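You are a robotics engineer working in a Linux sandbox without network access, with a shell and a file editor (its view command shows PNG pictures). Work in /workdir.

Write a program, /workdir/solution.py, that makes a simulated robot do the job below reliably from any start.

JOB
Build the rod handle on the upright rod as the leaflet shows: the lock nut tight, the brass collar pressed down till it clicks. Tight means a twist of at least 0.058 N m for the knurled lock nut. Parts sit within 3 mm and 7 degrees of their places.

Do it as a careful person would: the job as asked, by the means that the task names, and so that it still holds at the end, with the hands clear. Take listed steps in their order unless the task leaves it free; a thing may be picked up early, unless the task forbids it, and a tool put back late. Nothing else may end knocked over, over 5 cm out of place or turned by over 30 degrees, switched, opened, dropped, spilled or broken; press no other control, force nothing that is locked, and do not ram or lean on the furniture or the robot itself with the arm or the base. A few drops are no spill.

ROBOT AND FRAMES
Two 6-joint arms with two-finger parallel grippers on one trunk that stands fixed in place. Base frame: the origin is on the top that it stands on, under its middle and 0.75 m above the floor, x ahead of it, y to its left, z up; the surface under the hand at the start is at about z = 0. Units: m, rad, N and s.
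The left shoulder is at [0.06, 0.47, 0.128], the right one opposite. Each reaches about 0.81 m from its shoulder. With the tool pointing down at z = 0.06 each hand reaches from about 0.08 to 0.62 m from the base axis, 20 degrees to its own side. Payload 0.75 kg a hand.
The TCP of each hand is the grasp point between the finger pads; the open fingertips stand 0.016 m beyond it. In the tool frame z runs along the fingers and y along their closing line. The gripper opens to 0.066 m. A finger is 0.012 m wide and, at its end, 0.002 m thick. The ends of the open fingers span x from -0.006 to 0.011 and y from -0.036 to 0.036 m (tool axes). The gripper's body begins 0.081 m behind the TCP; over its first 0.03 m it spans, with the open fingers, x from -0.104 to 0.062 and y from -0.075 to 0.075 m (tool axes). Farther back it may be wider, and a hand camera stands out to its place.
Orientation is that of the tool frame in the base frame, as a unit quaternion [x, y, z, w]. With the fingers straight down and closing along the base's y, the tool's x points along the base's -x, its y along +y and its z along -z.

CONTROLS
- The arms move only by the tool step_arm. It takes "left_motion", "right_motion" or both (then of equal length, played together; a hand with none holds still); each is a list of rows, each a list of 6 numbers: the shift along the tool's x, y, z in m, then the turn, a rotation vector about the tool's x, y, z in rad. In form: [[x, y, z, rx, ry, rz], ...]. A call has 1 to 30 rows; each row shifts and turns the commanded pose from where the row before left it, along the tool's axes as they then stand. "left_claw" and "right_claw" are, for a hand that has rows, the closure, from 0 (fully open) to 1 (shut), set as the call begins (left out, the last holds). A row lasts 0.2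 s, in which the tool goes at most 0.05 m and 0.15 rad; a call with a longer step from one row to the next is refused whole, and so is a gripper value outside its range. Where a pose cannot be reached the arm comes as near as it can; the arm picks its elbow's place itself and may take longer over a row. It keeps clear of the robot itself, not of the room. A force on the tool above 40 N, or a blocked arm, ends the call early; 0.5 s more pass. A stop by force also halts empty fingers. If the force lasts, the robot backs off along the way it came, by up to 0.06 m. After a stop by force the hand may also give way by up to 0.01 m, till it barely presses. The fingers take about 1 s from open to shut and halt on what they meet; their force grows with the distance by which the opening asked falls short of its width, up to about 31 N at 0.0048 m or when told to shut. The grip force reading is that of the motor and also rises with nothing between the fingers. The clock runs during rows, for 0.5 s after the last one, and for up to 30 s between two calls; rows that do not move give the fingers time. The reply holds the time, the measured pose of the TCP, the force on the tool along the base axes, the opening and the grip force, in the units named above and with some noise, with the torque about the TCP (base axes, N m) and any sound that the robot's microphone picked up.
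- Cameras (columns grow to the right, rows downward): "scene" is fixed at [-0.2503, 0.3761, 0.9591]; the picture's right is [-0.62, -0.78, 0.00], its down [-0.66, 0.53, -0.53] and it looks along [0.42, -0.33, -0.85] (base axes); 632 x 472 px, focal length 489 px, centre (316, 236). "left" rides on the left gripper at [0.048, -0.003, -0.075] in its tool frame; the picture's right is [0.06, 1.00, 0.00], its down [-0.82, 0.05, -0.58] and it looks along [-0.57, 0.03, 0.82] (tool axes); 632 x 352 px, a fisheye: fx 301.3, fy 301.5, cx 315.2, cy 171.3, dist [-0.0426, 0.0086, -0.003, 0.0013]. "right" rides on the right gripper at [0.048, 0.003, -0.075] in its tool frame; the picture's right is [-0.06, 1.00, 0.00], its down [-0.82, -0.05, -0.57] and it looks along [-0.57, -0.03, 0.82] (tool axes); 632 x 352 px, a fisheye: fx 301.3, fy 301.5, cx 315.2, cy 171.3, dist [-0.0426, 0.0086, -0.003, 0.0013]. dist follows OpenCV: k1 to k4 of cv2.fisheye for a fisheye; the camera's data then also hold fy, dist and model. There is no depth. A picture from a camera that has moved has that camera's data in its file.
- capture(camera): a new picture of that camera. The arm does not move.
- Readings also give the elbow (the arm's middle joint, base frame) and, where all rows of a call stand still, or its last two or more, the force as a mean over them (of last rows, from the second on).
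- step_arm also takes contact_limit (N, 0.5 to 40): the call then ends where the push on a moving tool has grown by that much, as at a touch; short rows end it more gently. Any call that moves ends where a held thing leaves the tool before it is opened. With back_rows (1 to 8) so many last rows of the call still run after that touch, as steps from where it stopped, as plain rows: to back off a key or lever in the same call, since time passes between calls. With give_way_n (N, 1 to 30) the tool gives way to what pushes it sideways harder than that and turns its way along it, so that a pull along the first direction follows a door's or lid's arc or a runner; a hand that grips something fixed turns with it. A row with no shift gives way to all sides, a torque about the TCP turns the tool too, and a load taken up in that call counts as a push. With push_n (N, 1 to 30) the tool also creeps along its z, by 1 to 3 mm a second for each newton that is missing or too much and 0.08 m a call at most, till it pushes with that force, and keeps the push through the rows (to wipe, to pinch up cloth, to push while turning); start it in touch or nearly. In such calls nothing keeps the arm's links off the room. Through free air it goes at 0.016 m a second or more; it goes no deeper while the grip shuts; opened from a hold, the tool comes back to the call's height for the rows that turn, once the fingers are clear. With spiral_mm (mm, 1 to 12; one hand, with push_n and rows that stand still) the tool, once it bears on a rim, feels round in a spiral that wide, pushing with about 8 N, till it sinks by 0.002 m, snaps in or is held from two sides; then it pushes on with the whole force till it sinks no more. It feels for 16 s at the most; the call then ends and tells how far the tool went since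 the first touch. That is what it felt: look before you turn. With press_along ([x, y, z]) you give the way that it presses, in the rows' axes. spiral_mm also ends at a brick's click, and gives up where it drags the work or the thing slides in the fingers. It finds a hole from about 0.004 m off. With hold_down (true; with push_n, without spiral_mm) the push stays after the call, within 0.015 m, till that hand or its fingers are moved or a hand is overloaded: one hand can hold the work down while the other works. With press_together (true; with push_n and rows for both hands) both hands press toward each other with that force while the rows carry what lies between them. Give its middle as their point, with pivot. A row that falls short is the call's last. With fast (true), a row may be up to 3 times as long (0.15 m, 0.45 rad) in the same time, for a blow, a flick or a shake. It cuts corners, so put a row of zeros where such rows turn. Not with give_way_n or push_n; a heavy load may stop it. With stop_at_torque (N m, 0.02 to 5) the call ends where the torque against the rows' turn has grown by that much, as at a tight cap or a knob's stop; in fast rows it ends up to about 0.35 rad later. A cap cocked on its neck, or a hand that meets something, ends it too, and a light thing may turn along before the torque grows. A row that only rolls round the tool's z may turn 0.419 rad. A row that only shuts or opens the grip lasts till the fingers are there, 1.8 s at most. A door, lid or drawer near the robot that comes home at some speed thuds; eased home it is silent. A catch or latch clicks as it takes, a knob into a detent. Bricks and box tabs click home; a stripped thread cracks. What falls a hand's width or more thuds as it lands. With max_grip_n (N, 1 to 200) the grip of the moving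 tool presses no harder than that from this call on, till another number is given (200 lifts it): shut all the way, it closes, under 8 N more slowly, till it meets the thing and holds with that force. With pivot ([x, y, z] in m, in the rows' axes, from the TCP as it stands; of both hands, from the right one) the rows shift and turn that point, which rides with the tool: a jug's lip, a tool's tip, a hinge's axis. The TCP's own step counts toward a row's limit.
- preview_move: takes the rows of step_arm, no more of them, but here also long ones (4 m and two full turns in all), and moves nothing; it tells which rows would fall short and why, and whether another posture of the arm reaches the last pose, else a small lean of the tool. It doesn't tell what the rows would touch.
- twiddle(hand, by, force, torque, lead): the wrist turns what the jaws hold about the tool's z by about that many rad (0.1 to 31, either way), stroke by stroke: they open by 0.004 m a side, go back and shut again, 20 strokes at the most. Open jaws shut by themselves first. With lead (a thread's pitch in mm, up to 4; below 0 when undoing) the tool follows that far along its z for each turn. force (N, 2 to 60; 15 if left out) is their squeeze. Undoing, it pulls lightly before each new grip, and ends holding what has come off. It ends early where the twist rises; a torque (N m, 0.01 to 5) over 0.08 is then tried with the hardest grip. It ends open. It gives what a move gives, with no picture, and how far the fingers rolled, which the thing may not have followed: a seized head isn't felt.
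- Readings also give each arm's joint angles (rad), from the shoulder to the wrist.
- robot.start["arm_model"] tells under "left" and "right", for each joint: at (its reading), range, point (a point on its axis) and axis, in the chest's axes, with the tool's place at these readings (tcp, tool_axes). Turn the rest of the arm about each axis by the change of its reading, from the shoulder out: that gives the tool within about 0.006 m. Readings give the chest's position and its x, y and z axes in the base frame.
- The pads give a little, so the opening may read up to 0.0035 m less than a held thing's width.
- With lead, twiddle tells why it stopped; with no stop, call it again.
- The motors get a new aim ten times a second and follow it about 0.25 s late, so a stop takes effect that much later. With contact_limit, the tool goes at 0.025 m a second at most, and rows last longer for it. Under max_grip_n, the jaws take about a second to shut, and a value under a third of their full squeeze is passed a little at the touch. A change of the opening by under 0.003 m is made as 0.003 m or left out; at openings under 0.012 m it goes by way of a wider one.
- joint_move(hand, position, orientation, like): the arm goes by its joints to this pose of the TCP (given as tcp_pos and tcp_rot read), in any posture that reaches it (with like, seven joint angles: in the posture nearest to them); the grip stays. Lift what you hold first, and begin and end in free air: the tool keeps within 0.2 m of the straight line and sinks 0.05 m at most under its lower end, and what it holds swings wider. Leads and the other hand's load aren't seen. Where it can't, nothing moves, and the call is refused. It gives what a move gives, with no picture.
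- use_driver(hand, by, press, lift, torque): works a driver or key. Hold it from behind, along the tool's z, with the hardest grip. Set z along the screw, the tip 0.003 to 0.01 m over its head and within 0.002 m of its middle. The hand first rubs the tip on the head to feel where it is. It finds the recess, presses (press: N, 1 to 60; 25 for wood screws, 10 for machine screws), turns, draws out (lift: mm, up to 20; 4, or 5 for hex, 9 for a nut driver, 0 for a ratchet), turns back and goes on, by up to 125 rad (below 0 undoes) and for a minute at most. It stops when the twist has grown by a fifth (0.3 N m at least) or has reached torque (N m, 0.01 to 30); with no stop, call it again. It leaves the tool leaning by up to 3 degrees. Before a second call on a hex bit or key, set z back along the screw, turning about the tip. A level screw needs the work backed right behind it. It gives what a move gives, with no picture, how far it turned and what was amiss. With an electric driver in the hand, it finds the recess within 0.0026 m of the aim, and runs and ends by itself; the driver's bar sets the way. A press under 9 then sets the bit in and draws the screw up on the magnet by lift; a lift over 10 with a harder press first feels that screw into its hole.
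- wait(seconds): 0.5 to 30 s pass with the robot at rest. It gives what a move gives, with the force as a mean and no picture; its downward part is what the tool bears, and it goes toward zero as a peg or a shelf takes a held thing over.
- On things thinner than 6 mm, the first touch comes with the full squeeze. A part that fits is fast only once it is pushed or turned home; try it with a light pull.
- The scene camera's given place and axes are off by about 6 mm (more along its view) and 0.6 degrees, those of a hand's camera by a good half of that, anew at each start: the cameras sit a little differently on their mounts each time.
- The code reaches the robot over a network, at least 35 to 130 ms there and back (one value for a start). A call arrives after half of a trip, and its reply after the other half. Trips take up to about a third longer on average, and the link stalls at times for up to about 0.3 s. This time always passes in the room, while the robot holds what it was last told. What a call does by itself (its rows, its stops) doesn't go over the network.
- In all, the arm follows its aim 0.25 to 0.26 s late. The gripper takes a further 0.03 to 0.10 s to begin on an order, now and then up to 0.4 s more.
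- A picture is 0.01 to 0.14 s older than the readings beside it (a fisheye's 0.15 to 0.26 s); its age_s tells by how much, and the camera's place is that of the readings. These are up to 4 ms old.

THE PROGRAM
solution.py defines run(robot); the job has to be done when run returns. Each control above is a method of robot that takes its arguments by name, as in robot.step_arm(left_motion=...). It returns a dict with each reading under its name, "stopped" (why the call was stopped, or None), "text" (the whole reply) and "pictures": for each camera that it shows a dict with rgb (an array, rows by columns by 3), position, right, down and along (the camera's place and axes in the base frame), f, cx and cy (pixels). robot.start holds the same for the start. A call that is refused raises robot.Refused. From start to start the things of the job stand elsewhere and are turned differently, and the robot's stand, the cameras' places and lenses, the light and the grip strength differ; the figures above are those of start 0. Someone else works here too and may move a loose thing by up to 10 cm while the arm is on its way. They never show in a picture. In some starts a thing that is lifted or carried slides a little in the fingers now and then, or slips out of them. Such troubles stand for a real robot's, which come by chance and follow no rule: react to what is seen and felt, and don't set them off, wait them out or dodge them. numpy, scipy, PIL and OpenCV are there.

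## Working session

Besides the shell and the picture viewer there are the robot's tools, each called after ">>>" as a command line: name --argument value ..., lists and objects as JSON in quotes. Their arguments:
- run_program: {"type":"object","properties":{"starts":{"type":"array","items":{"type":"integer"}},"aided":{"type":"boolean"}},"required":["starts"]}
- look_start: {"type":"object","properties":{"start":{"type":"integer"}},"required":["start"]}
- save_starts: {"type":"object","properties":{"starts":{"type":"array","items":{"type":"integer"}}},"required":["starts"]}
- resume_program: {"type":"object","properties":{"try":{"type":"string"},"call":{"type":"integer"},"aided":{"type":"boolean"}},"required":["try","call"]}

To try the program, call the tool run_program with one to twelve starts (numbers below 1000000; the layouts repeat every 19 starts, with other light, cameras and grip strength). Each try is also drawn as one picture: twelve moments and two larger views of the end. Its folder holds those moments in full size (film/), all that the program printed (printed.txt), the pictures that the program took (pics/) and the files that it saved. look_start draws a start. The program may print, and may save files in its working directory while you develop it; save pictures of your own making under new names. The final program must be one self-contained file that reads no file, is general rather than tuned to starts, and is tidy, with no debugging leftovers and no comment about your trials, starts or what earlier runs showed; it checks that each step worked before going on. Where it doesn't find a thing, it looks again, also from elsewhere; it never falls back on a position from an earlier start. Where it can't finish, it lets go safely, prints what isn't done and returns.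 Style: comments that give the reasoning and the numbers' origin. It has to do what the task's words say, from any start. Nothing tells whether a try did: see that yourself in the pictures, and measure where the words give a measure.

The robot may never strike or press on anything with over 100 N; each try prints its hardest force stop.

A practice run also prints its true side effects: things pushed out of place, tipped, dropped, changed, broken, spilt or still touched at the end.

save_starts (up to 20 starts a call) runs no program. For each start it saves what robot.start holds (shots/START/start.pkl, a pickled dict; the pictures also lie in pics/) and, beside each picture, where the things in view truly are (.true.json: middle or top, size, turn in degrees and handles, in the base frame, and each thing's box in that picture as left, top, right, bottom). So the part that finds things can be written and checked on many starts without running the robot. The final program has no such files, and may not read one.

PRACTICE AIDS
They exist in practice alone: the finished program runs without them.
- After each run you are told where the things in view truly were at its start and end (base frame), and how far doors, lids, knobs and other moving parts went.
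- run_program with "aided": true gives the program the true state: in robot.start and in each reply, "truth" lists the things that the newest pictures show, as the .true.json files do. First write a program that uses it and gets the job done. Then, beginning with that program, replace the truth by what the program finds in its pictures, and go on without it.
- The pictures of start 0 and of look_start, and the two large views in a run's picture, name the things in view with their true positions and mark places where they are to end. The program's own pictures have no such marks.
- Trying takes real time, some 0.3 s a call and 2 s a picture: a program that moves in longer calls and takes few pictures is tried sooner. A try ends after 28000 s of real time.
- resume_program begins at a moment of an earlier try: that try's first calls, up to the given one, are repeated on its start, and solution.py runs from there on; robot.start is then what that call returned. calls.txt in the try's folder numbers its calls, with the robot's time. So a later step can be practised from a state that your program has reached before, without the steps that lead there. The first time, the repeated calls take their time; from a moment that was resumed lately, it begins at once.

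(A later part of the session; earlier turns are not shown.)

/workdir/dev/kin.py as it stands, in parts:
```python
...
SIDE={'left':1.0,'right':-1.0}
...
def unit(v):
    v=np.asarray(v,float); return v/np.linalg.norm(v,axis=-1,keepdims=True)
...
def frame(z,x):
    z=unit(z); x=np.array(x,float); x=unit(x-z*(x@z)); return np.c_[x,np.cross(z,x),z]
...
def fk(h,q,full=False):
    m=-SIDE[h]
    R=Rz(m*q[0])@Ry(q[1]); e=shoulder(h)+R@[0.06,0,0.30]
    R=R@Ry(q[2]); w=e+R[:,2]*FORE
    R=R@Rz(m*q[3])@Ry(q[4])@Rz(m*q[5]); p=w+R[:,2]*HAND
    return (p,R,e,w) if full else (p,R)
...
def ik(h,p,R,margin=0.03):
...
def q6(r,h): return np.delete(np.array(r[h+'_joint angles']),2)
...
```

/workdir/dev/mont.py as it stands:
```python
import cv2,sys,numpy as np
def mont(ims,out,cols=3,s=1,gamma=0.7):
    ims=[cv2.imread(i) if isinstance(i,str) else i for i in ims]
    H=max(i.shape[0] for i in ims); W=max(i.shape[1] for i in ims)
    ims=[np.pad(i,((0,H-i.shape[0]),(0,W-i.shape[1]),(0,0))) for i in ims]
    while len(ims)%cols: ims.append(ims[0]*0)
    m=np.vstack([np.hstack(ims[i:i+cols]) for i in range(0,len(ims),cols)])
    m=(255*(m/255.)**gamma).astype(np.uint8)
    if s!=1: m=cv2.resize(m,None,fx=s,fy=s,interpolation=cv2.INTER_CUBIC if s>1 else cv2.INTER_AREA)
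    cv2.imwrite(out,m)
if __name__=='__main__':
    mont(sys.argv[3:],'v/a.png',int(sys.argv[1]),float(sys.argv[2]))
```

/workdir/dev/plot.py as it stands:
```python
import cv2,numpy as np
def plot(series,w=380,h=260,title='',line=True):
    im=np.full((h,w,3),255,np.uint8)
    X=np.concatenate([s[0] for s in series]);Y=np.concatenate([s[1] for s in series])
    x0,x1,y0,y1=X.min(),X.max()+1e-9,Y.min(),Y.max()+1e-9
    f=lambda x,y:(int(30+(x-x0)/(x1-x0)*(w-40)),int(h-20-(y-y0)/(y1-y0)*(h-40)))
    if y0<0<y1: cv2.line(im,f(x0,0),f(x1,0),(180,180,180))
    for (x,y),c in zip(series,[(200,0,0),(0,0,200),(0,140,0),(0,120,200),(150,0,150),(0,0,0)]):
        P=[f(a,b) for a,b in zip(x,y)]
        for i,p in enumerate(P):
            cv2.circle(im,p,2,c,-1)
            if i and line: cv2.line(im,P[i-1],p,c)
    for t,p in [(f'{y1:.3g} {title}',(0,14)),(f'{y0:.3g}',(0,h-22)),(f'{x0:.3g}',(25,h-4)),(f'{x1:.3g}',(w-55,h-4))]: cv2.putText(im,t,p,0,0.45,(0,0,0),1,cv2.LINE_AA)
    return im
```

View /workdir/v/b.png

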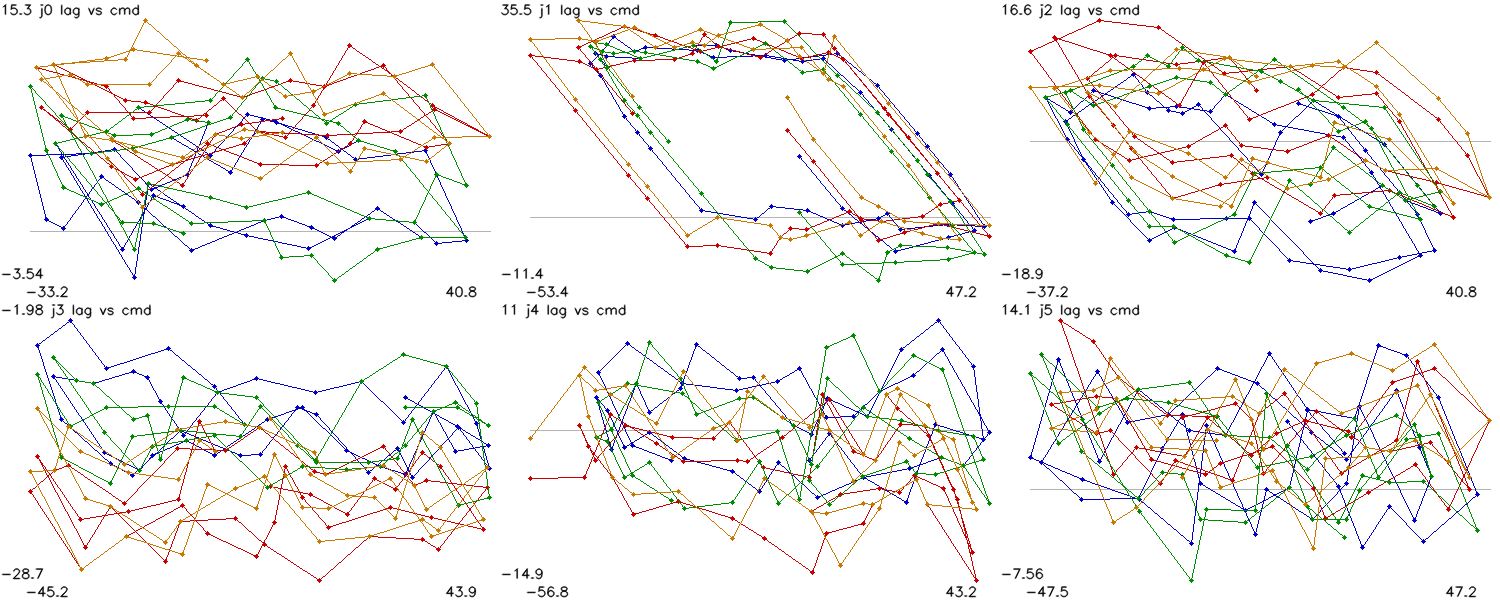

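```bash
cd /workdir && cat > dev/vis0.py <<'E'
from scipy.optimize import least_squares
from scipy import ndimage as ndi
class Cam:
    def __init__(s,pic):
        s.rgb=pic['rgb']; s.p=np.array(pic['position'],float)
        s.R=Rot.from_matrix(np.c_[pic['right'],pic['down'],pic['along']]).as_matrix()
        s.f=np.array([pic['f'],pic.get('fy',pic['f'])]); s.c=np.array([pic['cx'],pic['cy']]); s.k=pic.get('dist')
    def proj(s,P,pose=None):
        p,R=pose or (s.p,s.R)
        X=(np.asarray(P)-p)@R
        if s.k is None: return X[...,:2]/X[...,2:]*s.f+s.c
        r=np.hypot(X[...,0],X[...,1])+1e-12; t=np.arctan2(r,X[...,2]); t2=t*t; k=s.k
        return X[...,:2]*(t*(1+t2*(k[0]+t2*(k[1]+t2*(k[2]+t2*k[3]))))/r)[...,None]*s.f+s.c
    def ray(s,uv):
        x=(np.asarray(uv,float)-s.c)/s.f
        if s.k is None: return unit(np.concatenate([x,np.ones_like(x[...,:1])],-1))@s.R.T
        r=np.linalg.norm(x,axis=-1,keepdims=True)+1e-12; t=r; k=s.k
        for _ in range(6): t2=t*t; t=r/(1+t2*(k[0]+t2*(k[1]+t2*(k[2]+t2*k[3]))))
        return np.concatenate([x/r*np.sin(t),np.cos(t)],-1)@s.R.T
def samp(im,uv):
    sh=uv.shape[:-1]; m=uv.reshape(-1,sh[-1],2).astype(np.float32)
    o=cv2.remap(im,m,None,cv2.INTER_LINEAR,borderMode=cv2.BORDER_REPLICATE)
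    return o.reshape(sh+im.shape[2:])
def box_edges(c,hx,hy,zt,zb,cam_p,n):
    P=[];N=[]
    for ax,sg in [(0,1),(0,-1),(1,1),(1,-1)]:
        h=[hx,hy]; t=np.arange(-h[1-ax]+0.008,h[1-ax]-0.007,n); p=np.zeros((len(t),3)); p[:,ax]=sg*h[ax]; p[:,1-ax]=t; p[:,:2]+=c
        facing=sg*(cam_p[ax]-c[ax])>h[ax]
        p[:,2]=zt
        P.append(p); N.append(np.tile(np.r_[np.eye(3)[ax]*sg,facing],(len(t),1)))
    return np.vstack(P),np.vstack(N)
def fit_pose(cam,y0,show=None,ZS=0.022):
    im=cv2.GaussianBlur(cam.rgb.astype(np.float32),(0,0),0.7); lg=np.log(im+12)
    pose=(cam.p,cam.R); c=np.array([0.183,y0])
    P1,N1=box_edges(c,0.12,0.29,0.010,0,cam.p,0.005); P2,N2=box_edges(c,0.055,0.07,ZS,0.01,cam.p,0.002)
    P=np.vstack([P1,P2]); N=np.vstack([N1,N2]); facing=N[:,3]>0; N=N[:,:3]; st=np.arange(len(P))>=len(P1)
    for W in (35,25,12,5,3,3):
        uv=cam.proj(P,pose); T=cam.proj(P+np.cross(N,[0,0,1])*1e-3,pose)-uv; n=unit(np.c_[-T[:,1],T[:,0]]); n*=np.sign(((cam.proj(P+N*1e-3,pose)-uv)*n).sum(1))[:,None]
        t=np.arange(-W-4,W+4.1,0.5); U=uv[:,None]+n[:,None]*t[None,:,None]
        L=samp(lg,U); I=samp(im,U); br=L[...,2]-L[...,0]; rg=L[...,0]-L[...,1]
        a,b=slice(0,-16),slice(16,None)
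        ok=np.where(st[:,None],(rg[:,a]>0.35)&(br[:,b]>0.15),(br[:,a]>0.15)&(br[:,a]-br[:,b]>0.2)&(I[:,b,0]>I[:,a,0]*1.3)&(rg[:,b]<0.3))
        g=(I[:,9:-7,0]-I[:,7:-9,0])*np.where(st,-1,1)[:,None]; g2=g*ok
        k=np.clip(g2.argmax(1),1,g.shape[1]-2); i=np.arange(len(P)); d=(g[i,k-1]-g[i,k+1])/(2*(g[i,k-1]-2*g[i,k]+g[i,k+1])-1e-6)
        off=t[8:-8][k]+0.5*np.clip(d,-1,1); E=uv+n*off[:,None]
        good=(g2[i,k]>4)&(E>3).all(1)&(E<[628,348]).all(1)&(st|~facing|(W>10))
        def mk(x): return (pose[0]+x[:3],Rot.from_rotvec(x[3:]).as_matrix()@pose[1])
        def res(x):
            q=mk(x); return np.r_[((cam.proj(P[good],q)-E[good])*n[good]).sum(1),(q[0]-cam.p)/0.01*(W*0.4 if W>6 else 0.05)]
        o=least_squares(res,np.zeros(6),loss='cauchy',f_scale=W/8,x_scale=0.01); pose=mk(o.x)
    sd=np.sqrt(np.diag(np.linalg.inv(o.jac.T@o.jac+1e-6*np.eye(6))))*0.5
    if show is not None:
        v=cv2.resize(cam.rgb[...,::-1],None,fx=2,fy=2)
        for u,gd in zip(cam.proj(P,pose),good): cv2.circle(v,tuple((u*2+0.5).round().astype(int)),1,(0,255,0) if gd else (0,0,255))
        for z in (0.03,0.239): cv2.circle(v,tuple((cam.proj([0.183,y0,z],pose)*2+0.5).round().astype(int)),2,(0,255,255))
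        show.append(v)
    return pose,good.sum(),np.median(abs(o.fun)),sd
E
python3 - <<'E'
import sys; sys.path.insert(0,'dev')
from mont import mont
exec(open('dev/kin.py').read()); exec(open('dev/vis0.py').read())
np.set_printoptions(suppress=True,linewidth=200)
out={}
for s in (9,18):
  L=pickle.load(open(f'runs/006_start{s}/log.pkl','rb')); sh=[]
  for e in L:
    if e['kind']!='cap': continue
    h=e['cam']; cam=Cam(e['r']['pictures'][h]); (p,R),n,m,sd=fit_pose(cam,0,sh)
    tp,tR=pose(e['state'],h); dR=R@cam.R.T
    tcp=p+dR@(tp-cam.p)
    out.setdefault((s,h),[]).append(dict(q=q6(e['state'],h),cp=cam.p,cR=cam.R,p=p,R=R,sd=sd,tag=e['tag'],n=n,m=m,tp=tp,tR=tR,cmd=e['cmd'][h]))
    if s==18 and h=='left' or s==9 and h=='right': print(h[0],e['tag'],q6(e['state'],h).round(1),n,round(m,2),'sd',round(sd[:3].max()*1e3,1),'tcp',((tcp-tp)*1e3).round(1),'rot',np.degrees(Rot.from_matrix(dR).as_rotvec()).round(1),'tool',np.degrees(tR.T@Rot.from_matrix(dR).as_rotvec()).round(1),(tR.T@(cam.p-tp)*1e3).round(1))
mont(sh[0:24:6],'v/a.png',2,0.7)
pickle.dump(out,open('v/cal.pkl','wb'))
E
```

```text
r hi [ 1.  -0.3  1.6  0.1  1.8  1.8] 93 0.07 sd 41.2 tcp [ 7.6 -0.7  5.7] rot [-1.3  2.6 -2. ] tool [2.6 0.9 2.2] [ 47.6   2.6 -74.7]
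r hi [ 0.5 -0.3  1.8  0.7  1.7  1.5] 344 0.14 sd 1.1 tcp [ 9.4 -5.7  3.4] rot [-0.2  3.5 -0.9] tool [1.6 1.9 2.6] [ 47.8   2.5 -74.8]
r hi [0.9 0.1 1.3 0.7 1.7 1.7] 401 0.13 sd 1.0 tcp [ 7.2 -9.4  5.4] rot [-0.8  2.4 -0.8] tool [1.1 1.5 1.9] [ 47.7   2.7 -74.9]
r hi [0.9 0.2 1.3 0.8 1.7 1.6] 387 0.13 sd 0.9 tcp [ 8.5 -8.9  5.3] rot [-0.8  2.6 -0.8] tool [0.9 1.7 2. ] [ 48.1   2.5 -74.8]
r hi [ 1.1 -0.3  1.7  0.2  1.6  2.3] 187 0.15 sd 1.9 tcp [  0.5 -13.5   2.5] rot [ 0.4  1.9 -1.6] tool [1.  1.1 2. ] [ 47.8   2.7 -74.8]
r hi [0.6 0.1 1.6 0.9 1.9 1.2] 359 0.12 sd 0.9 tcp [12.2 -7.8  2.2] rot [-0.4  3.2 -0.7] tool [0.5 2.7 1.9] [ 47.9   2.5 -74.7]
r hi [ 0.6 -0.   1.7  0.9  1.4  1.6] 408 0.17 sd 1.0 tcp [10.8 -8.3 -0.7] rot [ 0.2  4.  -0.6] tool [1.7 1.9 3.2] [ 47.8   2.6 -74.7]
r hi [0.9 0.5 0.7 0.7 2.  1.7] 401 0.15 sd 1.1 tcp [ 13.6 -10.3   1.6] rot [-0.6  3.2 -0.7] tool [1.4 2.3 1.9] [ 48.    2.5 -74.8]
r hi [ 1.3  0.4  0.9 -0.   1.9  2.5] 205 0.08 sd 0.9 tcp [ 2.2 -6.8  6.4] rot [-0.7  1.2 -1.7] tool [ 1.5 -0.2  1.6] [ 47.5   2.8 -75. ]
r hi [0.9 0.  1.4 0.4 1.7 1.8] 282 0.1 sd 1.1 tcp [  8.5 -10.8   4.6] rot [-0.1  2.9 -1.3] tool [1.6 1.9 2. ] [ 48.    2.8 -74.7]
r hi [0.8 0.3 1.  0.5 2.  1.4] 396 0.13 sd 1.4 tcp [13.  -8.9  2.5] rot [-0.5  3.1 -1. ] tool [1.  2.7 1.7] [ 47.7   2.2 -74.7]
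r hi [0.4 0.1 1.5 1.  2.  1.3] 399 0.21 sd 1.0 tcp [13.3 -8.6 -1. ] rot [-0.1  3.5 -0.5] tool [0.7 2.8 2.1] [ 47.8   2.5 -74.7]
r hi [1.1 0.5 0.6 0.2 2.  1.5] 256 0.09 sd 1.6 tcp [ 9.4 -7.4  4.7] rot [-0.6  2.3 -1.4] tool [1.1 2.  1.5] [ 48.    2.5 -74.7]
r hi [ 1.4 -0.2  1.5  0.1  1.8  2.1] 210 0.1 sd 1.6 tcp [ -4.4 -11.    1.2] rot [-0.5  0.  -1.5] tool [ 0.3 -0.3  1.5] [ 48.    2.5 -74.7]
r hi [1.1 0.5 0.7 0.6 1.9 1.7] 426 0.1 sd 0.9 tcp [ 6.6 -7.2  6.4] rot [-1.2  1.6 -0.9] tool [1.1 1.  1.6] [ 47.8   2.5 -74.6]
r hi [1.  0.2 1.3 0.7 2.1 1.2] 289 0.14 sd 1.3 tcp [ 7.2 -7.   5.8] rot [-1.   1.3 -0.8] tool [0.1 1.4 1.2] [ 48.    2.6 -74.7]
r rod [1.1 0.  1.6 0.6 1.1 2.1] 378 0.09 sd 0.7 tcp [ 5.9 -8.5  3.7] rot [-0.6  3.2 -1.1] tool [1.6 0.6 3. ] [ 48.    2.5 -74.8]
r rod [1.  0.  1.6 0.6 1.1 2.1] 332 0.12 sd 1.0 tcp [ 6.6 -8.1  3.4] rot [-0.6  3.4 -1.1] tool [1.8 0.6 3.1] [ 47.8   2.9 -74.7]
r rod [1.1 0.1 1.6 0.6 1.1 2.1] 378 0.11 sd 0.7 tcp [ 5.2 -8.3  3.9] rot [-0.6  3.  -1.2] tool [1.5 0.6 2.8] [ 47.7   2.7 -75.1]
r rod [1.1 0.1 1.6 0.6 1.1 2.1] 350 0.11 sd 0.7 tcp [ 4.  -8.1  4.1] rot [-0.7  2.7 -1.1] tool [1.3 0.4 2.7] [ 47.9   2.7 -74.9]
r rod [1.1 0.  1.6 0.7 1.1 2.1] 373 0.1 sd 0.7 tcp [ 4.7 -8.2  3.9] rot [-0.6  3.  -1.1] tool [1.4 0.4 2.9] [ 47.9   2.6 -74.9]
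r rod [1.  0.  1.6 0.7 1.  2.1] 425 0.11 sd 0.8 tcp [ 5.5 -8.8  3. ] rot [-0.4  3.2 -0.9] tool [1.5 0.5 3. ] [ 47.8   2.7 -74.6]
r rod [ 1.  -0.   1.6  0.6  1.   2.1] 377 0.12 sd 1.1 tcp [ 6.  -8.6  3.1] rot [-0.5  3.3 -1. ] tool [1.5 0.5 3.1] [ 47.8   2.9 -75. ]
r rod [1.1 0.  1.6 0.6 1.1 2.1] 356 0.11 sd 0.8 tcp [ 4.2 -8.6  4. ] rot [-0.5  2.9 -1.1] tool [1.3 0.5 2.8] [ 47.7   2.7 -74.6]
r rod [1.1 0.  1.6 0.6 1.1 2.1] 353 0.09 sd 0.7 tcp [ 3.5 -8.2  4.4] rot [-0.7  2.6 -1.2] tool [1.3 0.4 2.6] [ 47.8   2.5 -74.8]
r rod [1.1 0.1 1.6 0.6 1.1 2.1] 351 0.1 sd 0.7 tcp [ 4.4 -8.2  4.2] rot [-0.7  2.8 -1.1] tool [1.4 0.5 2.7] [ 47.7   3.  -75. ]
r rod [1.1 0.1 1.6 0.7 1.1 2.1] 371 0.11 sd 0.7 tcp [ 5.8 -8.2  3.5] rot [-0.6  3.2 -1. ] tool [1.7 0.5 3. ] [ 47.9   2.8 -74.9]
r rod [1.  0.  1.6 0.7 1.  2.1] 413 0.11 sd 0.8 tcp [ 6.1 -8.9  3.1] rot [-0.4  3.3 -1. ] tool [1.6 0.6 3. ] [ 47.9   3.  -75. ]
r rod [1.1 0.  1.6 0.6 1.  2.1] 423 0.11 sd 0.8 tcp [ 4.6 -8.6  3.5] rot [-0.5  3.  -0.9] tool [1.4 0.5 2.9] [ 47.5   2.9 -75. ]
l hi [ 1.  -0.1  1.5 -0.1  2.  -0.2] 431 0.18 sd 1.2 tcp [-0.5 -1.1 -2.2] rot [-1.6  2.6 -0.1] tool [ 2.8 -0.7  0.9] [ 48.3  -2.8 -73.6]
l hi [ 1.1 -0.2  1.5 -0.1  1.8  1. ] 331 0.26 sd 1.4 tcp [-2.3  3.9 -1.7] rot [-1.1  2.  -0.4] tool [1.4 1.8 0.4] [ 48.1  -2.1 -73.7]
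l hi [1.2 0.4 0.8 0.2 1.8 2.1] 336 0.08 sd 1.0 tcp [1.5 5.8 3. ] rot [-0.7  2.8 -0.6] tool [-1.7  2.4  0.3] [ 47.3  -2.5 -74.3]
l hi [0.6 0.  1.6 1.  1.6 1.5] 427 0.21 sd 0.8 tcp [11.7  6.4  2.2] rot [-2.9  3.   1. ] tool [ 0.4  4.2 -1.1] [ 47.1  -2.6 -74.6]
l hi [ 0.5 -0.   1.6  0.8  1.9  1.3] 403 0.17 sd 1.0 tcp [13.4  4.7  1.3] rot [-3.1  3.4  0.7] tool [ 0.7  4.6 -0.2] [ 47.   -2.7 -74.3]
l hi [ 0.7 -0.1  1.7  0.8  1.5  1.7] 435 0.18 sd 1.0 tcp [8.5 6.5 4. ] rot [-2.6  3.1  0.5] tool [-0.4  3.9 -1.1] [ 46.7  -2.6 -74.7]
l hi [1.  0.  1.3 0.  1.9 0.1] 295 0.18 sd 1.3 tcp [ 4.8  0.8 -0.6] rot [-1.7  3.  -0.2] tool [3.4 0.8 0.7] [ 48.   -2.7 -73.9]
l hi [1.1 0.1 1.3 0.6 1.9 1.4] 357 0.13 sd 1.2 tcp [-1.2  6.   3.7] rot [-1.6  2.1 -0.2] tool [0.9 2.4 0.7] [ 47.3  -2.3 -74. ]
l hi [0.8 0.2 1.3 0.8 1.6 1.7] 427 0.16 sd 1.0 tcp [9.9 6.8 4. ] rot [-2.3  3.3  0.2] tool [-0.3  3.9 -0.7] [ 47.2  -2.5 -74.5]
l hi [ 1.2 -0.3  1.7  0.3  1.8  1.6] 333 0.25 sd 1.1 tcp [-5.5  4.6  0.6] rot [-1.   1.9  0. ] tool [0.3 2.1 0.1] [ 47.6  -2.7 -73.9]
l hi [1.1 0.3 0.9 0.1 1.8 2.5] 280 0.09 sd 1.1 tcp [3.7 5.  0.4] rot [-0.7  3.6 -0.5] tool [-3.4  1.4 -0.2] [ 47.4  -3.  -74. ]
l hi [1.  0.5 0.8 0.8 2.  1.6] 422 0.09 sd 1.0 tcp [8.3 5.6 5.5] rot [-1.5  3.1 -0.4] tool [0.  3.5 0.5] [ 47.5  -2.5 -74.4]
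l hi [ 1.3  0.2  1.2 -0.   2.  -0.1] 445 0.14 sd 0.8 tcp [-0.6  0.7  0.9] rot [-0.7  2.6 -0.2] tool [ 2.6 -0.2  0.8] [ 48.2  -2.7 -73.6]
l hi [ 0.8 -0.   1.4  0.4  1.9  1.2] 358 0.13 sd 1.6 tcp [2.1 5.3 1.3] rot [-2.5  2.1 -0.3] tool [1.3 2.9 1. ] [ 47.4  -2.8 -74. ]
l hi [1.2 0.4 0.9 0.3 1.8 1.9] 394 0.1 sd 0.9 tcp [0.3 5.4 3.2] rot [-0.7  2.5 -0.6] tool [-1.   2.4  0.3] [ 47.2  -2.4 -74.1]
l hi [ 1.2 -0.2  1.7  0.4  1.4  2.2] 351 0.17 sd 1.0 tcp [-6.3  5.8  0.9] rot [-0.8  1.8  0.2] tool [-0.9  1.7 -0.7] [ 47.   -2.5 -74.3]
l rod [1.1 0.  1.6 0.6 1.1 2.1] 399 0.1 sd 0.7 tcp [4.9 6.  4.2] rot [-1.4  3.   0.7] tool [-1.2  2.3 -2.1] [ 47.   -2.8 -74.4]
l rod [1.  0.  1.6 0.6 1.1 2.1] 367 0.12 sd 0.7 tcp [6.1 5.4 3.3] rot [-1.3  3.4  0.8] tool [-1.6  2.3 -2.3] [ 47.1  -2.8 -74.4]
l rod [1.1 0.1 1.6 0.6 1.1 2.1] 364 0.13 sd 0.7 tcp [5.2 5.4 3.8] rot [-1.3  3.3  0.8] tool [-1.6  2.3 -2.2] [ 47.2  -2.9 -74. ]
l rod [1.1 0.  1.6 0.6 1.1 2.1] 386 0.1 sd 0.7 tcp [3.9 5.6 4.3] rot [-1.3  2.9  0.7] tool [-1.2  2.3 -2. ] [ 46.8  -2.8 -74.6]
l rod [1.1 0.  1.6 0.7 1.1 2.1] 424 0.1 sd 0.7 tcp [3.9 5.7 3.7] rot [-1.2  2.8  0.6] tool [-1.   2.2 -2. ] [ 47.1  -2.9 -74.8]
l rod [1.1 0.  1.6 0.7 1.  2.1] 421 0.1 sd 0.8 tcp [5.  5.9 3.8] rot [-1.3  2.9  0.6] tool [-1.1  2.2 -2.2] [ 47.1  -2.8 -74.4]
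l rod [1.  0.  1.6 0.7 1.  2.1] 416 0.11 sd 0.7 tcp [5.7 5.8 3.5] rot [-1.5  3.2  0.7] tool [-1.3  2.4 -2.4] [ 46.6  -2.8 -74.6]
l rod [1.  0.  1.6 0.6 1.1 2.1] 391 0.1 sd 0.7 tcp [6.  5.9 3.2] rot [-1.4  3.3  0.7] tool [-1.5  2.3 -2.4] [ 47.   -2.8 -74.3]
l rod [1.1 0.  1.6 0.6 1.1 2.1] 383 0.1 sd 0.7 tcp [4.7 5.9 3.7] rot [-1.3  3.1  0.7] tool [-1.4  2.3 -2.1] [ 47.1  -3.1 -74.5]
l rod [1.1 0.1 1.6 0.6 1.1 2.1] 387 0.09 sd 0.7 tcp [4.  5.8 4.1] rot [-1.3  3.   0.7] tool [-1.2  2.4 -2. ] [ 47.2  -3.  -74.2]
l rod [1.1 0.  1.6 0.7 1.1 2.1] 398 0.1 sd 0.7 tcp [4.6 5.7 4. ] rot [-1.3  3.   0.7] tool [-1.1  2.3 -2.1] [ 47.   -2.7 -74.6]
l rod [1.  0.  1.6 0.7 1.  2.1] 413 0.1 sd 0.7 tcp [5.7 6.1 3.7] rot [-1.5  3.1  0.7] tool [-1.2  2.4 -2.3] [ 46.9  -2.7 -74.4]
l rod [1.1 0.  1.6 0.7 1.  2.1] 420 0.12 sd 0.7 tcp [5.4 6.  3.6] rot [-1.4  3.1  0.7] tool [-1.3  2.3 -2.3] [ 47.   -2.8 -74.4]
```

View /workdir/v/a.png

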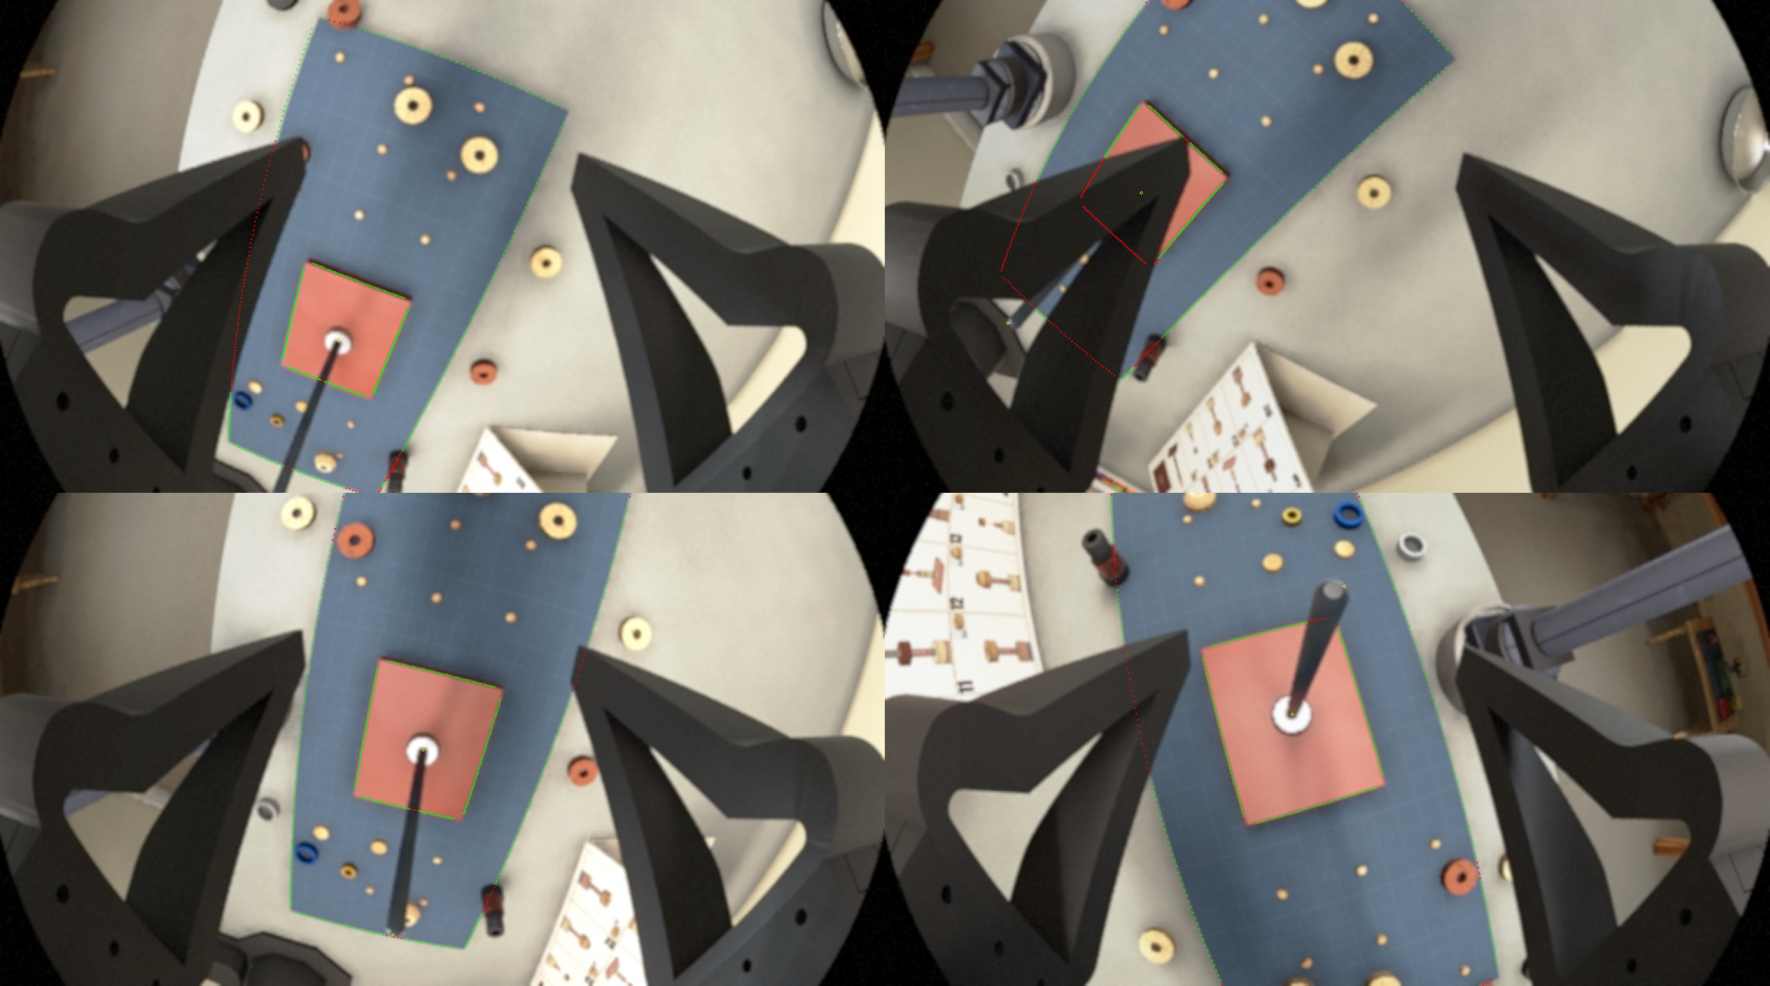

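```bash
cd /workdir && cat >> dev/vis0.py <<'E'
def basis(a):
    return frame(a,[1,0,0] if abs(a[0])<0.8 else [0,1,0])
def outline(prof,bore,eye,spacing):
    """visible edge points and tangents in the body frame. prof: [(h,r)] bottom to top"""
    prof=np.asarray(prof,float); P=[];T=[];K=[]
    rings=[(h,r,0) for h,r in prof]+([(prof[0,0],bore,1),(prof[-1,0],bore,1)] if bore else [])
    for i,(h,r,k) in enumerate(rings):
        a=np.linspace(0,2*np.pi,max(12,int(2*np.pi*r/spacing)),endpoint=False)
        P.append(np.c_[r*np.cos(a),r*np.sin(a),a*0+h]); T.append(np.c_[-np.sin(a),np.cos(a),a*0]); K+=[i]*len(a)
    d=np.hypot(eye[0],eye[1]); az=np.arctan2(eye[1],eye[0])
    for i,((h0,r0),(h1,r1)) in enumerate(zip(prof,prof[1:])):
        if h1-h0<1e-4: continue
        c=(r0+(r1-r0)/(h1-h0)*(eye[2]-h0))/(d+1e-9)
        if abs(c)>0.97: continue
        n=max(1,int((h1-h0)*d/np.linalg.norm(eye-[0,0,(h0+h1)/2])/spacing)); t=(np.arange(n)+0.5)/n
        for a in az+np.array([-1,1])*np.arccos(c):
            A=np.array([r0*np.cos(a),r0*np.sin(a),h0]);B=np.array([r1*np.cos(a),r1*np.sin(a),h1])
            P.append(A+t[:,None]*(B-A)); T.append(np.tile(unit(B-A),(n,1))); K+=[-1-i]*n
    P=np.vstack(P);T=np.vstack(T)
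    Q=P[:,None]+unit(eye-P)[:,None]*np.geomspace(4e-4,0.25,24)[None,:,None]
    r=np.hypot(Q[...,0],Q[...,1]); hid=((r<np.interp(Q[...,2],prof[:,0],prof[:,1],0,0)-2e-5)&(r>bore+2e-5)).any(1)
    return P[~hid],T[~hid],np.array(K)[~hid]
def find_edges(im,uv,n,W,sig=None):
    t=np.arange(-W-1,W+1.1,0.5); I=samp(im,uv[:,None]+n[:,None]*t[None,:,None])
    g=np.linalg.norm(I[:,2:]-I[:,:-2],axis=-1); t=t[1:-1]
    pk=(g[:,1:-1]>=g[:,2:])&(g[:,1:-1]>g[:,:-2])
    sc=g[:,1:-1]*pk*np.exp(-0.5*(t[1:-1]/(sig or W*0.6))**2); k=sc.argmax(1)+1; i=np.arange(len(uv))
    d=(g[i,k-1]-g[i,k+1])/(2*(g[i,k-1]-2*g[i,k]+g[i,k+1])-1e-6)
    return t[k]+0.5*np.clip(d,-1,1),g[i,k]*pk[i,k-1]
def normals(cam,P,T,pose=None):
    uv=cam.proj(P,pose); t=cam.proj(P+T*2e-4,pose)-uv; return uv,unit(np.c_[-t[:,1],t[:,0]])
E
cat > dev/a2.py <<'E'
import sys; sys.path.insert(0,'dev')
from mont import mont
exec(open('dev/kin.py').read()); exec(open('dev/vis0.py').read())
np.set_printoptions(suppress=True,linewidth=200)
out=pickle.load(open('v/cal.pkl','rb'))
G=dict(zs=0.022,hx=0.055,hy=0.07,r=0.0045,rt=0.0025,tl=0.004,zt=0.239,mx=0.12,my=0.29,sx=0,sy=0,rx=0,ry=0)
def model(G,eye,ref=None):
    c=np.array([0.183,0])
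    P1,N1=box_edges(c,0.12,0.29,0.010,0,eye,0.005); P2,N2=box_edges(c,0.055,0.07,G['zs'],0.01,eye,0.002)
    P1=P1[N1[:,3]==0];N1=N1[N1[:,3]==0]
    P3,T3,K=outline([(0.035,.0045),(0.235,.0045),(0.239,.0025)],0,eye-np.r_[c,0],0.001); m=K!=0; P3=P3[m];T3=T3[m];K=K[m]
    def pts(G):
        A=P1.copy();B=P2.copy();C=P3.copy()
        A[:,:2]=(A[:,:2]-c)*[G['mx']/.12,G['my']/.29]+c; B[:,:2]=(B[:,:2]-c)*[G['hx']/.055,G['hy']/.07]+c+[G['sx'],G['sy']]; B[:,2]=G['zs']
        r=np.interp(C[:,2],[0.235,0.239],[G['r'],G['rt']]); C[:,:2]=unit(C[:,:2])*r[:,None]+c+[G['rx'],G['ry']]; C[:,2]=np.interp(C[:,2],[0,0.235,0.239],[0,G['zt']-G['tl'],G['zt']])
        return np.vstack([A,B,C])
    return pts,np.vstack([np.cross(N1[:,:3],[0,0,1]),np.cross(N2[:,:3],[0,0,1]),T3])
views=[]
for s in (9,18):
  L=pickle.load(open(f'runs/006_start{s}/log.pkl','rb'))
  for h in SIDE:
    cams=[Cam(e['r']['pictures'][h]) for e in L if e['kind']=='cap' and e['cam']==h]
    med=np.percentile([c.rgb.max(2) for c in cams],80,axis=0); free=ndi.binary_erosion(med>75,iterations=4)
    for c,o in zip(cams,out[s,h]): o.update(cam=c,free=free,key=(s,h),im=cv2.GaussianBlur(c.rgb.astype(np.float32),(0,0),0.7)); views.append(o)
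keys=list(G)
for it,W in enumerate((10,8,6,4,3,2,2,2)):
    S=np.zeros((len(keys),)*2); b=np.zeros(len(keys)); rs=[]
    for v in views:
        cam=v['cam']; ps=(v['p'],v['R']); pts,T=model(G,v['p']); P=pts(G); uv,n=normals(cam,P,T,ps); off,g=find_edges(v['im'],uv,n,W); E=uv+n*off[:,None]
        good=(g>4)&(samp(v['free'].astype(np.float32),uv[None])[0]>0.99)
        mk=lambda x:(ps[0]+x[:3],Rot.from_rotvec(x[3:]).as_matrix()@ps[1])
        res=lambda x,P=P:((cam.proj(P[good],mk(x))-E[good])*n[good]).sum(1)
        o=least_squares(res,np.zeros(6),loss='cauchy',f_scale=W/5,x_scale=0.01); v['p'],v['R']=mk(o.x)
        r=res(o.x); w=1/(1+(r/(W/5))**2)
        Jx=np.array([(res(o.x+1e-6*e)-r)/1e-6 for e in np.eye(6)]).T; Jg=np.array([(res(o.x,pts({**G,k:G[k]+1e-6}))-r)/1e-6 for k in keys]).T
        A=np.linalg.inv(Jx.T*w@Jx+1e-3*np.eye(6)); v['sd']=np.sqrt(np.diag(A))*0.5; B=Jg.T*w@Jx; v['m']=np.median(abs(r)); rs.append(v['m'])
        S+=Jg.T*w@Jg-B@A@B.T; b+=Jg.T*w@r-B@A@(Jx.T*w@r)
    if it>=3:
        for k,dg in zip(keys,-np.linalg.solve(S,b)): G[k]+=dg
    print(W,np.median(rs),{k:round(float(x)*1e3,2) for k,x in G.items()})
pickle.dump([{k:x for k,x in v.items() if k not in('cam','free','im')} for v in views],open('v/cal2.pkl','wb'))
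E
python3 dev/a2.py
cat > dev/a3.py <<'E'
exec(open('dev/kin.py').read()); exec(open('dev/vis0.py').read())
np.set_printoptions(suppress=True,linewidth=200)
V=pickle.load(open('v/cal2.pkl','rb'))
def grav(h,q):
    def U(q):
        p,R,e,w=fk(h,q,True); return 9.81*(1.0*(e[2])/2+1.0*(e[2]+w[2])/2+0.8*(w[2]*0.6+p[2]*0.4))
    return -np.array([(U(q+1e-5*e)-U(q))/1e-5 for e in np.eye(6)])
for key in sorted({v['key'] for v in V}):
    h=key[1]; vs=[v for v in V if v['key']==key and v['sd'][:3].max()<0.0012]
    for v in vs: v['g']=grav(h,v['q'])
    def res(x):
        r=[]
        for v in vs:
            p0,R0=fk(h,v['q']); p1,R1=fk(h,v['q']+x[:6]+x[12:18]*v['g'])
            cp=p1+R1@(R0.T@(v['cp']-p0)+x[6:9]); cR=R1@Rot.from_rotvec(x[9:12]).as_matrix()@R0.T@v['cR']
            dR=v['R']@cR.T; tcp=v['p']+dR@(p1-cp)
            r.append(np.r_[(tcp-p1)*1e3,Rot.from_matrix(dR).as_rotvec()*300])
        return np.array(r)
    for nm,pr in [('off',1e-6),('off+sag',0.05)]:
        o=least_squares(lambda x:np.r_[res(x).ravel(),0.3*x/np.r_[[0.03]*6,[0.003]*3,[0.006]*3,[pr]*6]],np.zeros(18),loss='soft_l1',f_scale=0.5)
        r=res(o.x); rod=np.array([v['tag']=='rod' for v in vs])
        print(key,nm,len(vs),'hi',r[~rod].std(0).round(2),'rod',r[rod].std(0).round(2),'\n    ',(o.x*1e3).round(1))
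E
python3 dev/a3.py
```

```text
10 0.21310274985685707 {'zs': 22.0, 'hx': 55.0, 'hy': 70.0, 'r': 4.5, 'rt': 2.5, 'tl': 4.0, 'zt': 239.0, 'mx': 120.0, 'my': 290.0, 'sx': 0.0, 'sy': 0.0, 'rx': 0.0, 'ry': 0.0}
8 0.21437138420690247 {'zs': 22.0, 'hx': 55.0, 'hy': 70.0, 'r': 4.5, 'rt': 2.5, 'tl': 4.0, 'zt': 239.0, 'mx': 120.0, 'my': 290.0, 'sx': 0.0, 'sy': 0.0, 'rx': 0.0, 'ry': 0.0}
6 0.20719535252814922 {'zs': 22.0, 'hx': 55.0, 'hy': 70.0, 'r': 4.5, 'rt': 2.5, 'tl': 4.0, 'zt': 239.0, 'mx': 120.0, 'my': 290.0, 'sx': 0.0, 'sy': 0.0, 'rx': 0.0, 'ry': 0.0}
4 0.19619112526391613 {'zs': 29.93, 'hx': 74.27, 'hy': 94.83, 'r': 6.08, 'rt': 3.32, 'tl': 6.01, 'zt': 324.56, 'mx': 163.82, 'my': 395.63, 'sx': -0.13, 'sy': -0.02, 'rx': 0.02, 'ry': -0.06}
3 0.5630873703584627 {'zs': 167.76, 'hx': 580.42, 'hy': 741.33, 'r': 46.67, 'rt': 25.58, 'tl': 46.48, 'zt': 2474.85, 'mx': 1280.72, 'my': 3092.75, 'sx': -1.14, 'sy': 1.01, 'rx': -0.02, 'ry': 0.01}
numpy/_core/fromnumeric.py:3860: RuntimeWarning: Mean of empty slice.
  return _methods._mean(a, axis=axis, dtype=dtype,
numpy/_core/_methods.py:144: RuntimeWarning: invalid value encountered in scalar divide
  ret = ret.dtype.type(ret / rcount)
Traceback (most recent call last):
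  File "/workdir/dev/a2.py", line 39, in <module>
    for k,dg in zip(keys,-np.linalg.solve(S,b)): G[k]+=dg
                          ~~~~~~~~~~~~~~~^^^^^
numpy.linalg.LinAlgError: Singular matrix
Traceback (most recent call last):
  File "/workdir/dev/a3.py", line 3, in <module>
    V=pickle.load(open('v/cal2.pkl','rb'))
                  ~~~~^^^^^^^^^^^^^^^^^^^
FileNotFoundError: [Errno 2] No such file or directory: 'v/cal2.pkl'
```

```bash
cd /workdir && sed -i "s/^keys=list(G)/keys=[k for k in G if k!='my']/; s/    print(W,np.median/    if it>5: print(W,np.median/" dev/a2.py && python3 dev/a2.py && python3 dev/a3.py
```

```text
2 0.1217919341830429 {'zs': 26.25, 'hx': 54.07, 'hy': 69.16, 'r': 4.44, 'rt': 2.4, 'tl': 4.77, 'zt': 240.57, 'mx': 120.07, 'my': 290.0, 'sx': -0.12, 'sy': -0.14, 'rx': 0.02, 'ry': -0.15}
2 0.1202451468732495 {'zs': 26.26, 'hx': 54.06, 'hy': 69.15, 'r': 4.45, 'rt': 2.41, 'tl': 4.81, 'zt': 240.16, 'mx': 120.05, 'my': 290.0, 'sx': -0.12, 'sy': -0.16, 'rx': 0.01, 'ry': -0.14}
(9, 'left') off 29 hi [1.17 1.22 0.79 1.32 1.   0.64] rod [0.15 0.23 0.24 0.1  0.24 0.09] 
     [-22.4   2.1  -7.4  29.2  33.1 -19.1  -3.   -3.6   5.6  -8.8   2.5   0.7  -0.   -0.   -0.   -0.    0.    0. ]
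(9, 'left') off+sag 29 hi [1.03 1.4  0.58 1.67 0.81 0.53] rod [0.16 0.23 0.24 0.1  0.2  0.1 ] 
     [-22.4  11.9   6.7  27.   32.6 -19.4  -2.9  -3.3   5.1  -7.3   3.    0.9  -0.   -1.4  -3.9  -8.   11.    0. ]
(9, 'right') off 25 hi [0.57 1.09 0.45 1.01 0.39 0.58] rod [0.09 0.16 0.14 0.11 0.11 0.08] 
     [-12.5   1.5  -6.4  20.7  27.7  27.6  -2.6   0.5  -5.4  -1.5  -0.1   1.1   0.   -0.   -0.    0.    0.    0. ]
(9, 'right') off+sag 25 hi [0.53 1.06 0.48 0.98 0.46 0.55] rod [0.1  0.16 0.15 0.11 0.11 0.09] 
     [-12.6   5.9   4.   21.6  28.5  27.8  -2.7   0.6  -5.3  -2.3  -0.1   1.    0.   -0.7  -2.8   2.1   3.7   0. ]
(18, 'left') off 29 hi [0.53 0.45 0.36 0.44 0.66 0.46] rod [0.22 0.23 0.24 0.24 0.17 0.07] 
     [-20.5  -1.2   4.4  52.5   3.8  -9.3  -2.7   1.1  -2.8  -3.7  -1.7   0.1  -0.    0.    0.   -0.    0.    0. ]
(18, 'left') off+sag 29 hi [0.49 0.46 0.32 0.33 0.43 0.44] rod [0.22 0.23 0.24 0.24 0.17 0.08] 
     [-19.9  -1.8   7.8  50.2   3.1  -9.8  -2.8   1.   -3.1  -3.2  -2.6   0.1   0.    0.1  -0.6 -10.9  -2.4   0. ]
(18, 'right') off 28 hi [0.44 0.63 0.64 0.76 0.29 0.23] rod [0.19 0.14 0.2  0.11 0.11 0.1 ] 
     [-15.2  -8.7  -1.9  51.3  -3.1 -53.2  -8.9   0.8   3.8  -0.5   1.8  -1.2   0.    0.   -0.    0.    0.    0. ]
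(18, 'right') off+sag 28 hi [0.4  0.6  0.56 0.76 0.35 0.25] rod [0.22 0.15 0.16 0.09 0.13 0.14] 
     [-15.1  -7.8  17.2  56.7   2.4 -51.2  -9.6   1.4   4.5  -4.9   1.7  -1.4   0.   -0.2  -5.7  14.6   9.3   0. ]
```

```bash
cd /workdir && python3 - <<'E'
import sys; sys.path.insert(0,'dev')
from plot import *; from mont import mont
exec(open('dev/kin.py').read()); exec(open('dev/vis0.py').read())
np.set_printoptions(suppress=True,linewidth=200)
def qm(r,h):
    q=q6(r,h); return min(ik(h,*pose(r,h),margin=-1),key=lambda a:abs(a-q).sum())
for s in (9,18):
  L=pickle.load(open(f'runs/006_start{s}/log.pkl','rb'))
  for h in SIDE:
    A=[];b=[];A2=[];b2=[];D=[]
    for e in L:
        if e['kind']=='cap' and e['cam']==h:
            c=Cam(e['r']['pictures'][h]); p,R=pose(e['state'],h); A.append(np.c_[R,np.eye(3)]); b.append(c.p-p); b2.append(R.T@c.R); 
            pf,Rf=fk(h,q6(e['state'],h)); D.append(np.r_[p-pf,Rot.from_matrix(R@Rf.T).as_rotvec()])
    A=np.vstack(A);b=np.concatenate(b);x=np.linalg.lstsq(A,b)[0]; m=Rot.from_matrix(b2).mean()
    print(s,h,(x*1e3).round(2),np.std(A@x-b).round(5),m.as_rotvec().round(4),(Rot.from_matrix(b2)*m.inv()).as_rotvec().std(0).round(4),'tcp-fk',(np.mean(D,0)*1e3).round(2),(np.std(D,0)*1e3).round(2))
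    W=[qm(L[i+1]['r'],h)-qm(e['r'],h) for i,e in enumerate(L[:-1]) if e['kind']=='go' and e['h']==h and L[i+1]['kind']=='wait']
    print('   after wait',(np.std(W,0)*1e3).round(1))
E=[e for e in L if e['kind']=='go' and e['h']==h and 'q' in e][-50:-2]
qc=np.array([e['q'] for e in E]); Q=np.array([qm(e['r'],h) for e in E]); b=qc.mean(0); t=np.arange(48)
mont([plot([(t,(qc-b)[:,j]*1e3),(t,(Q-b)[:,j]*1e3)],600,300,title=f'j{j}') for j in range(6)],'v/b.png',3,gamma=1)
E
```

```text
9 left [ 47.96  -2.86 -74.59   0.57  -0.11  -0.72] 0.00017 [-0.4902 -0.461   1.4591] [0.0009 0.001  0.0009] tcp-fk [-0.11  0.5   0.13  0.57 -0.41  0.71] [0.25 0.22 0.4  1.37 1.24 0.97]
   after wait [1.2 1.6 1.7 2.8 2.1 3.4]
9 right [ 47.95   2.82 -74.59   0.01  -0.32   0.1 ] 0.00014 [-0.4682 -0.4981  1.574 ] [0.0008 0.0009 0.0008] tcp-fk [-0.14 -0.5   0.1  -1.25  0.04 -0.74] [0.25 0.2  0.26 0.98 0.93 1.03]
   after wait [1.  1.  1.9 3.4 1.5 2. ]
18 left [ 47.92  -2.95 -74.61   0.06   0.56  -0.75] 0.00015 [-0.4902 -0.4611  1.4604] [0.0009 0.001  0.0008] tcp-fk [-0.11  0.51  0.26  0.62 -0.55  0.59] [0.23 0.2  0.36 1.17 0.98 0.94]
   after wait [0.7 1.3 2.  2.  2.3 1.9]
18 right [ 48.04   2.89 -74.71   0.26  -0.2   -0.05] 0.00016 [-0.4693 -0.4977  1.5754] [0.0007 0.001  0.0009] tcp-fk [-0.17 -0.46  0.24 -1.06 -0.19 -0.28] [0.29 0.17 0.36 1.07 1.12 1.16]
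   after wait [0.9 1.9 2.2 1.8 2.7 1.1]
```

View /workdir/v/b.png

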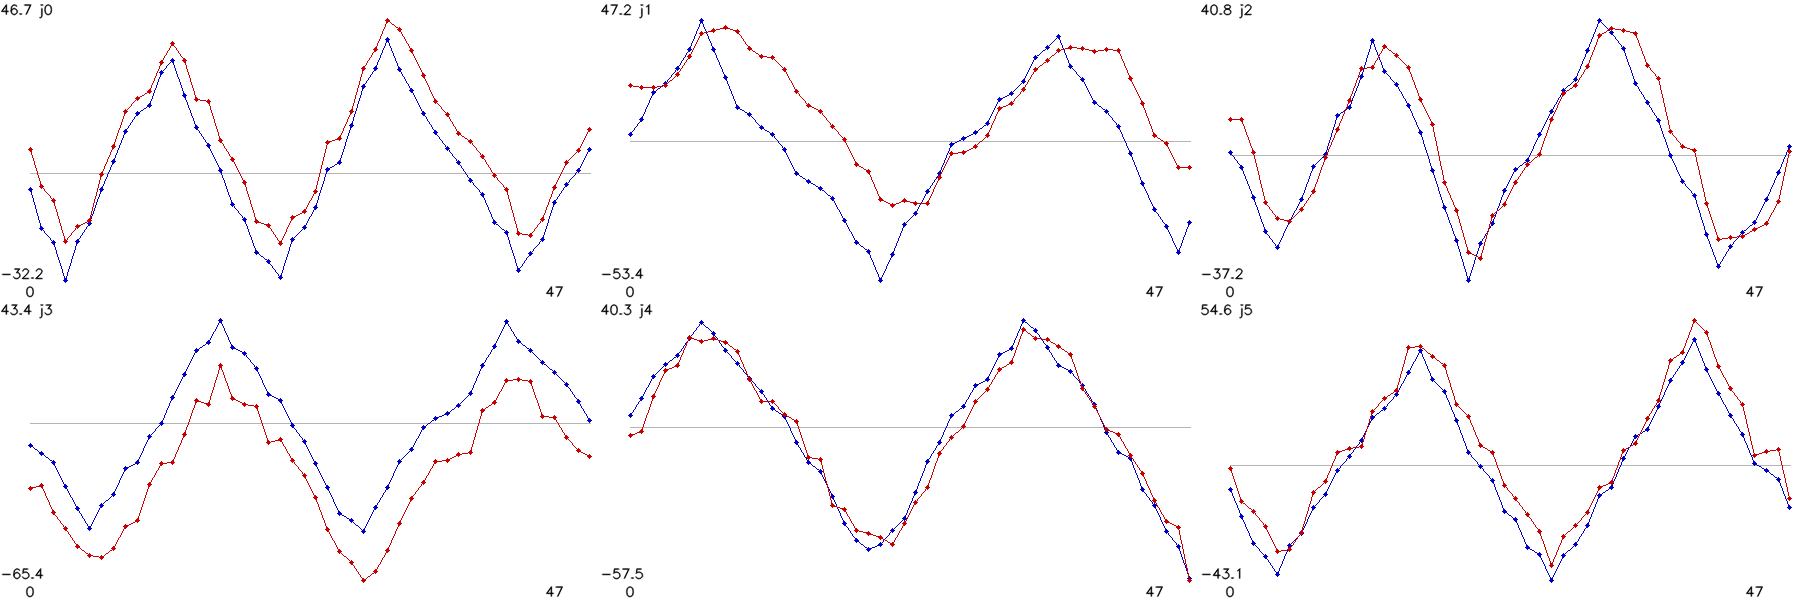

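```bash
cd /workdir && python3 - <<'E'
import sys; sys.path.insert(0,'dev')
from mont import mont
exec(open('dev/kin.py').read()); exec(open('dev/vis0.py').read())
ims=[]
for s,h in [(0,'left'),(3,'left'),(8,'left'),(9,'right'),(16,'left'),(18,'right')]:
    im=cv2.imread(f'shots/{s}/pics/000_{h}.png')
    a=cv2.resize(np.hstack([im[85:185,170:245],im[85:185,385:460]]),None,fx=4,fy=4,interpolation=cv2.INTER_CUBIC); ims.append(a)
im=cv2.imread(f'shots/3/pics/000_left.png')
g=cv2.resize(im,None,fx=2.848,fy=2.848,interpolation=cv2.INTER_CUBIC)[200:,:1800]
top=np.vstack([np.hstack(ims[:3]),np.hstack(ims[3:])])
mont([np.vstack([top,g])],'v/a.png',1,gamma=0.55)
E
```

```text
(no output)
```

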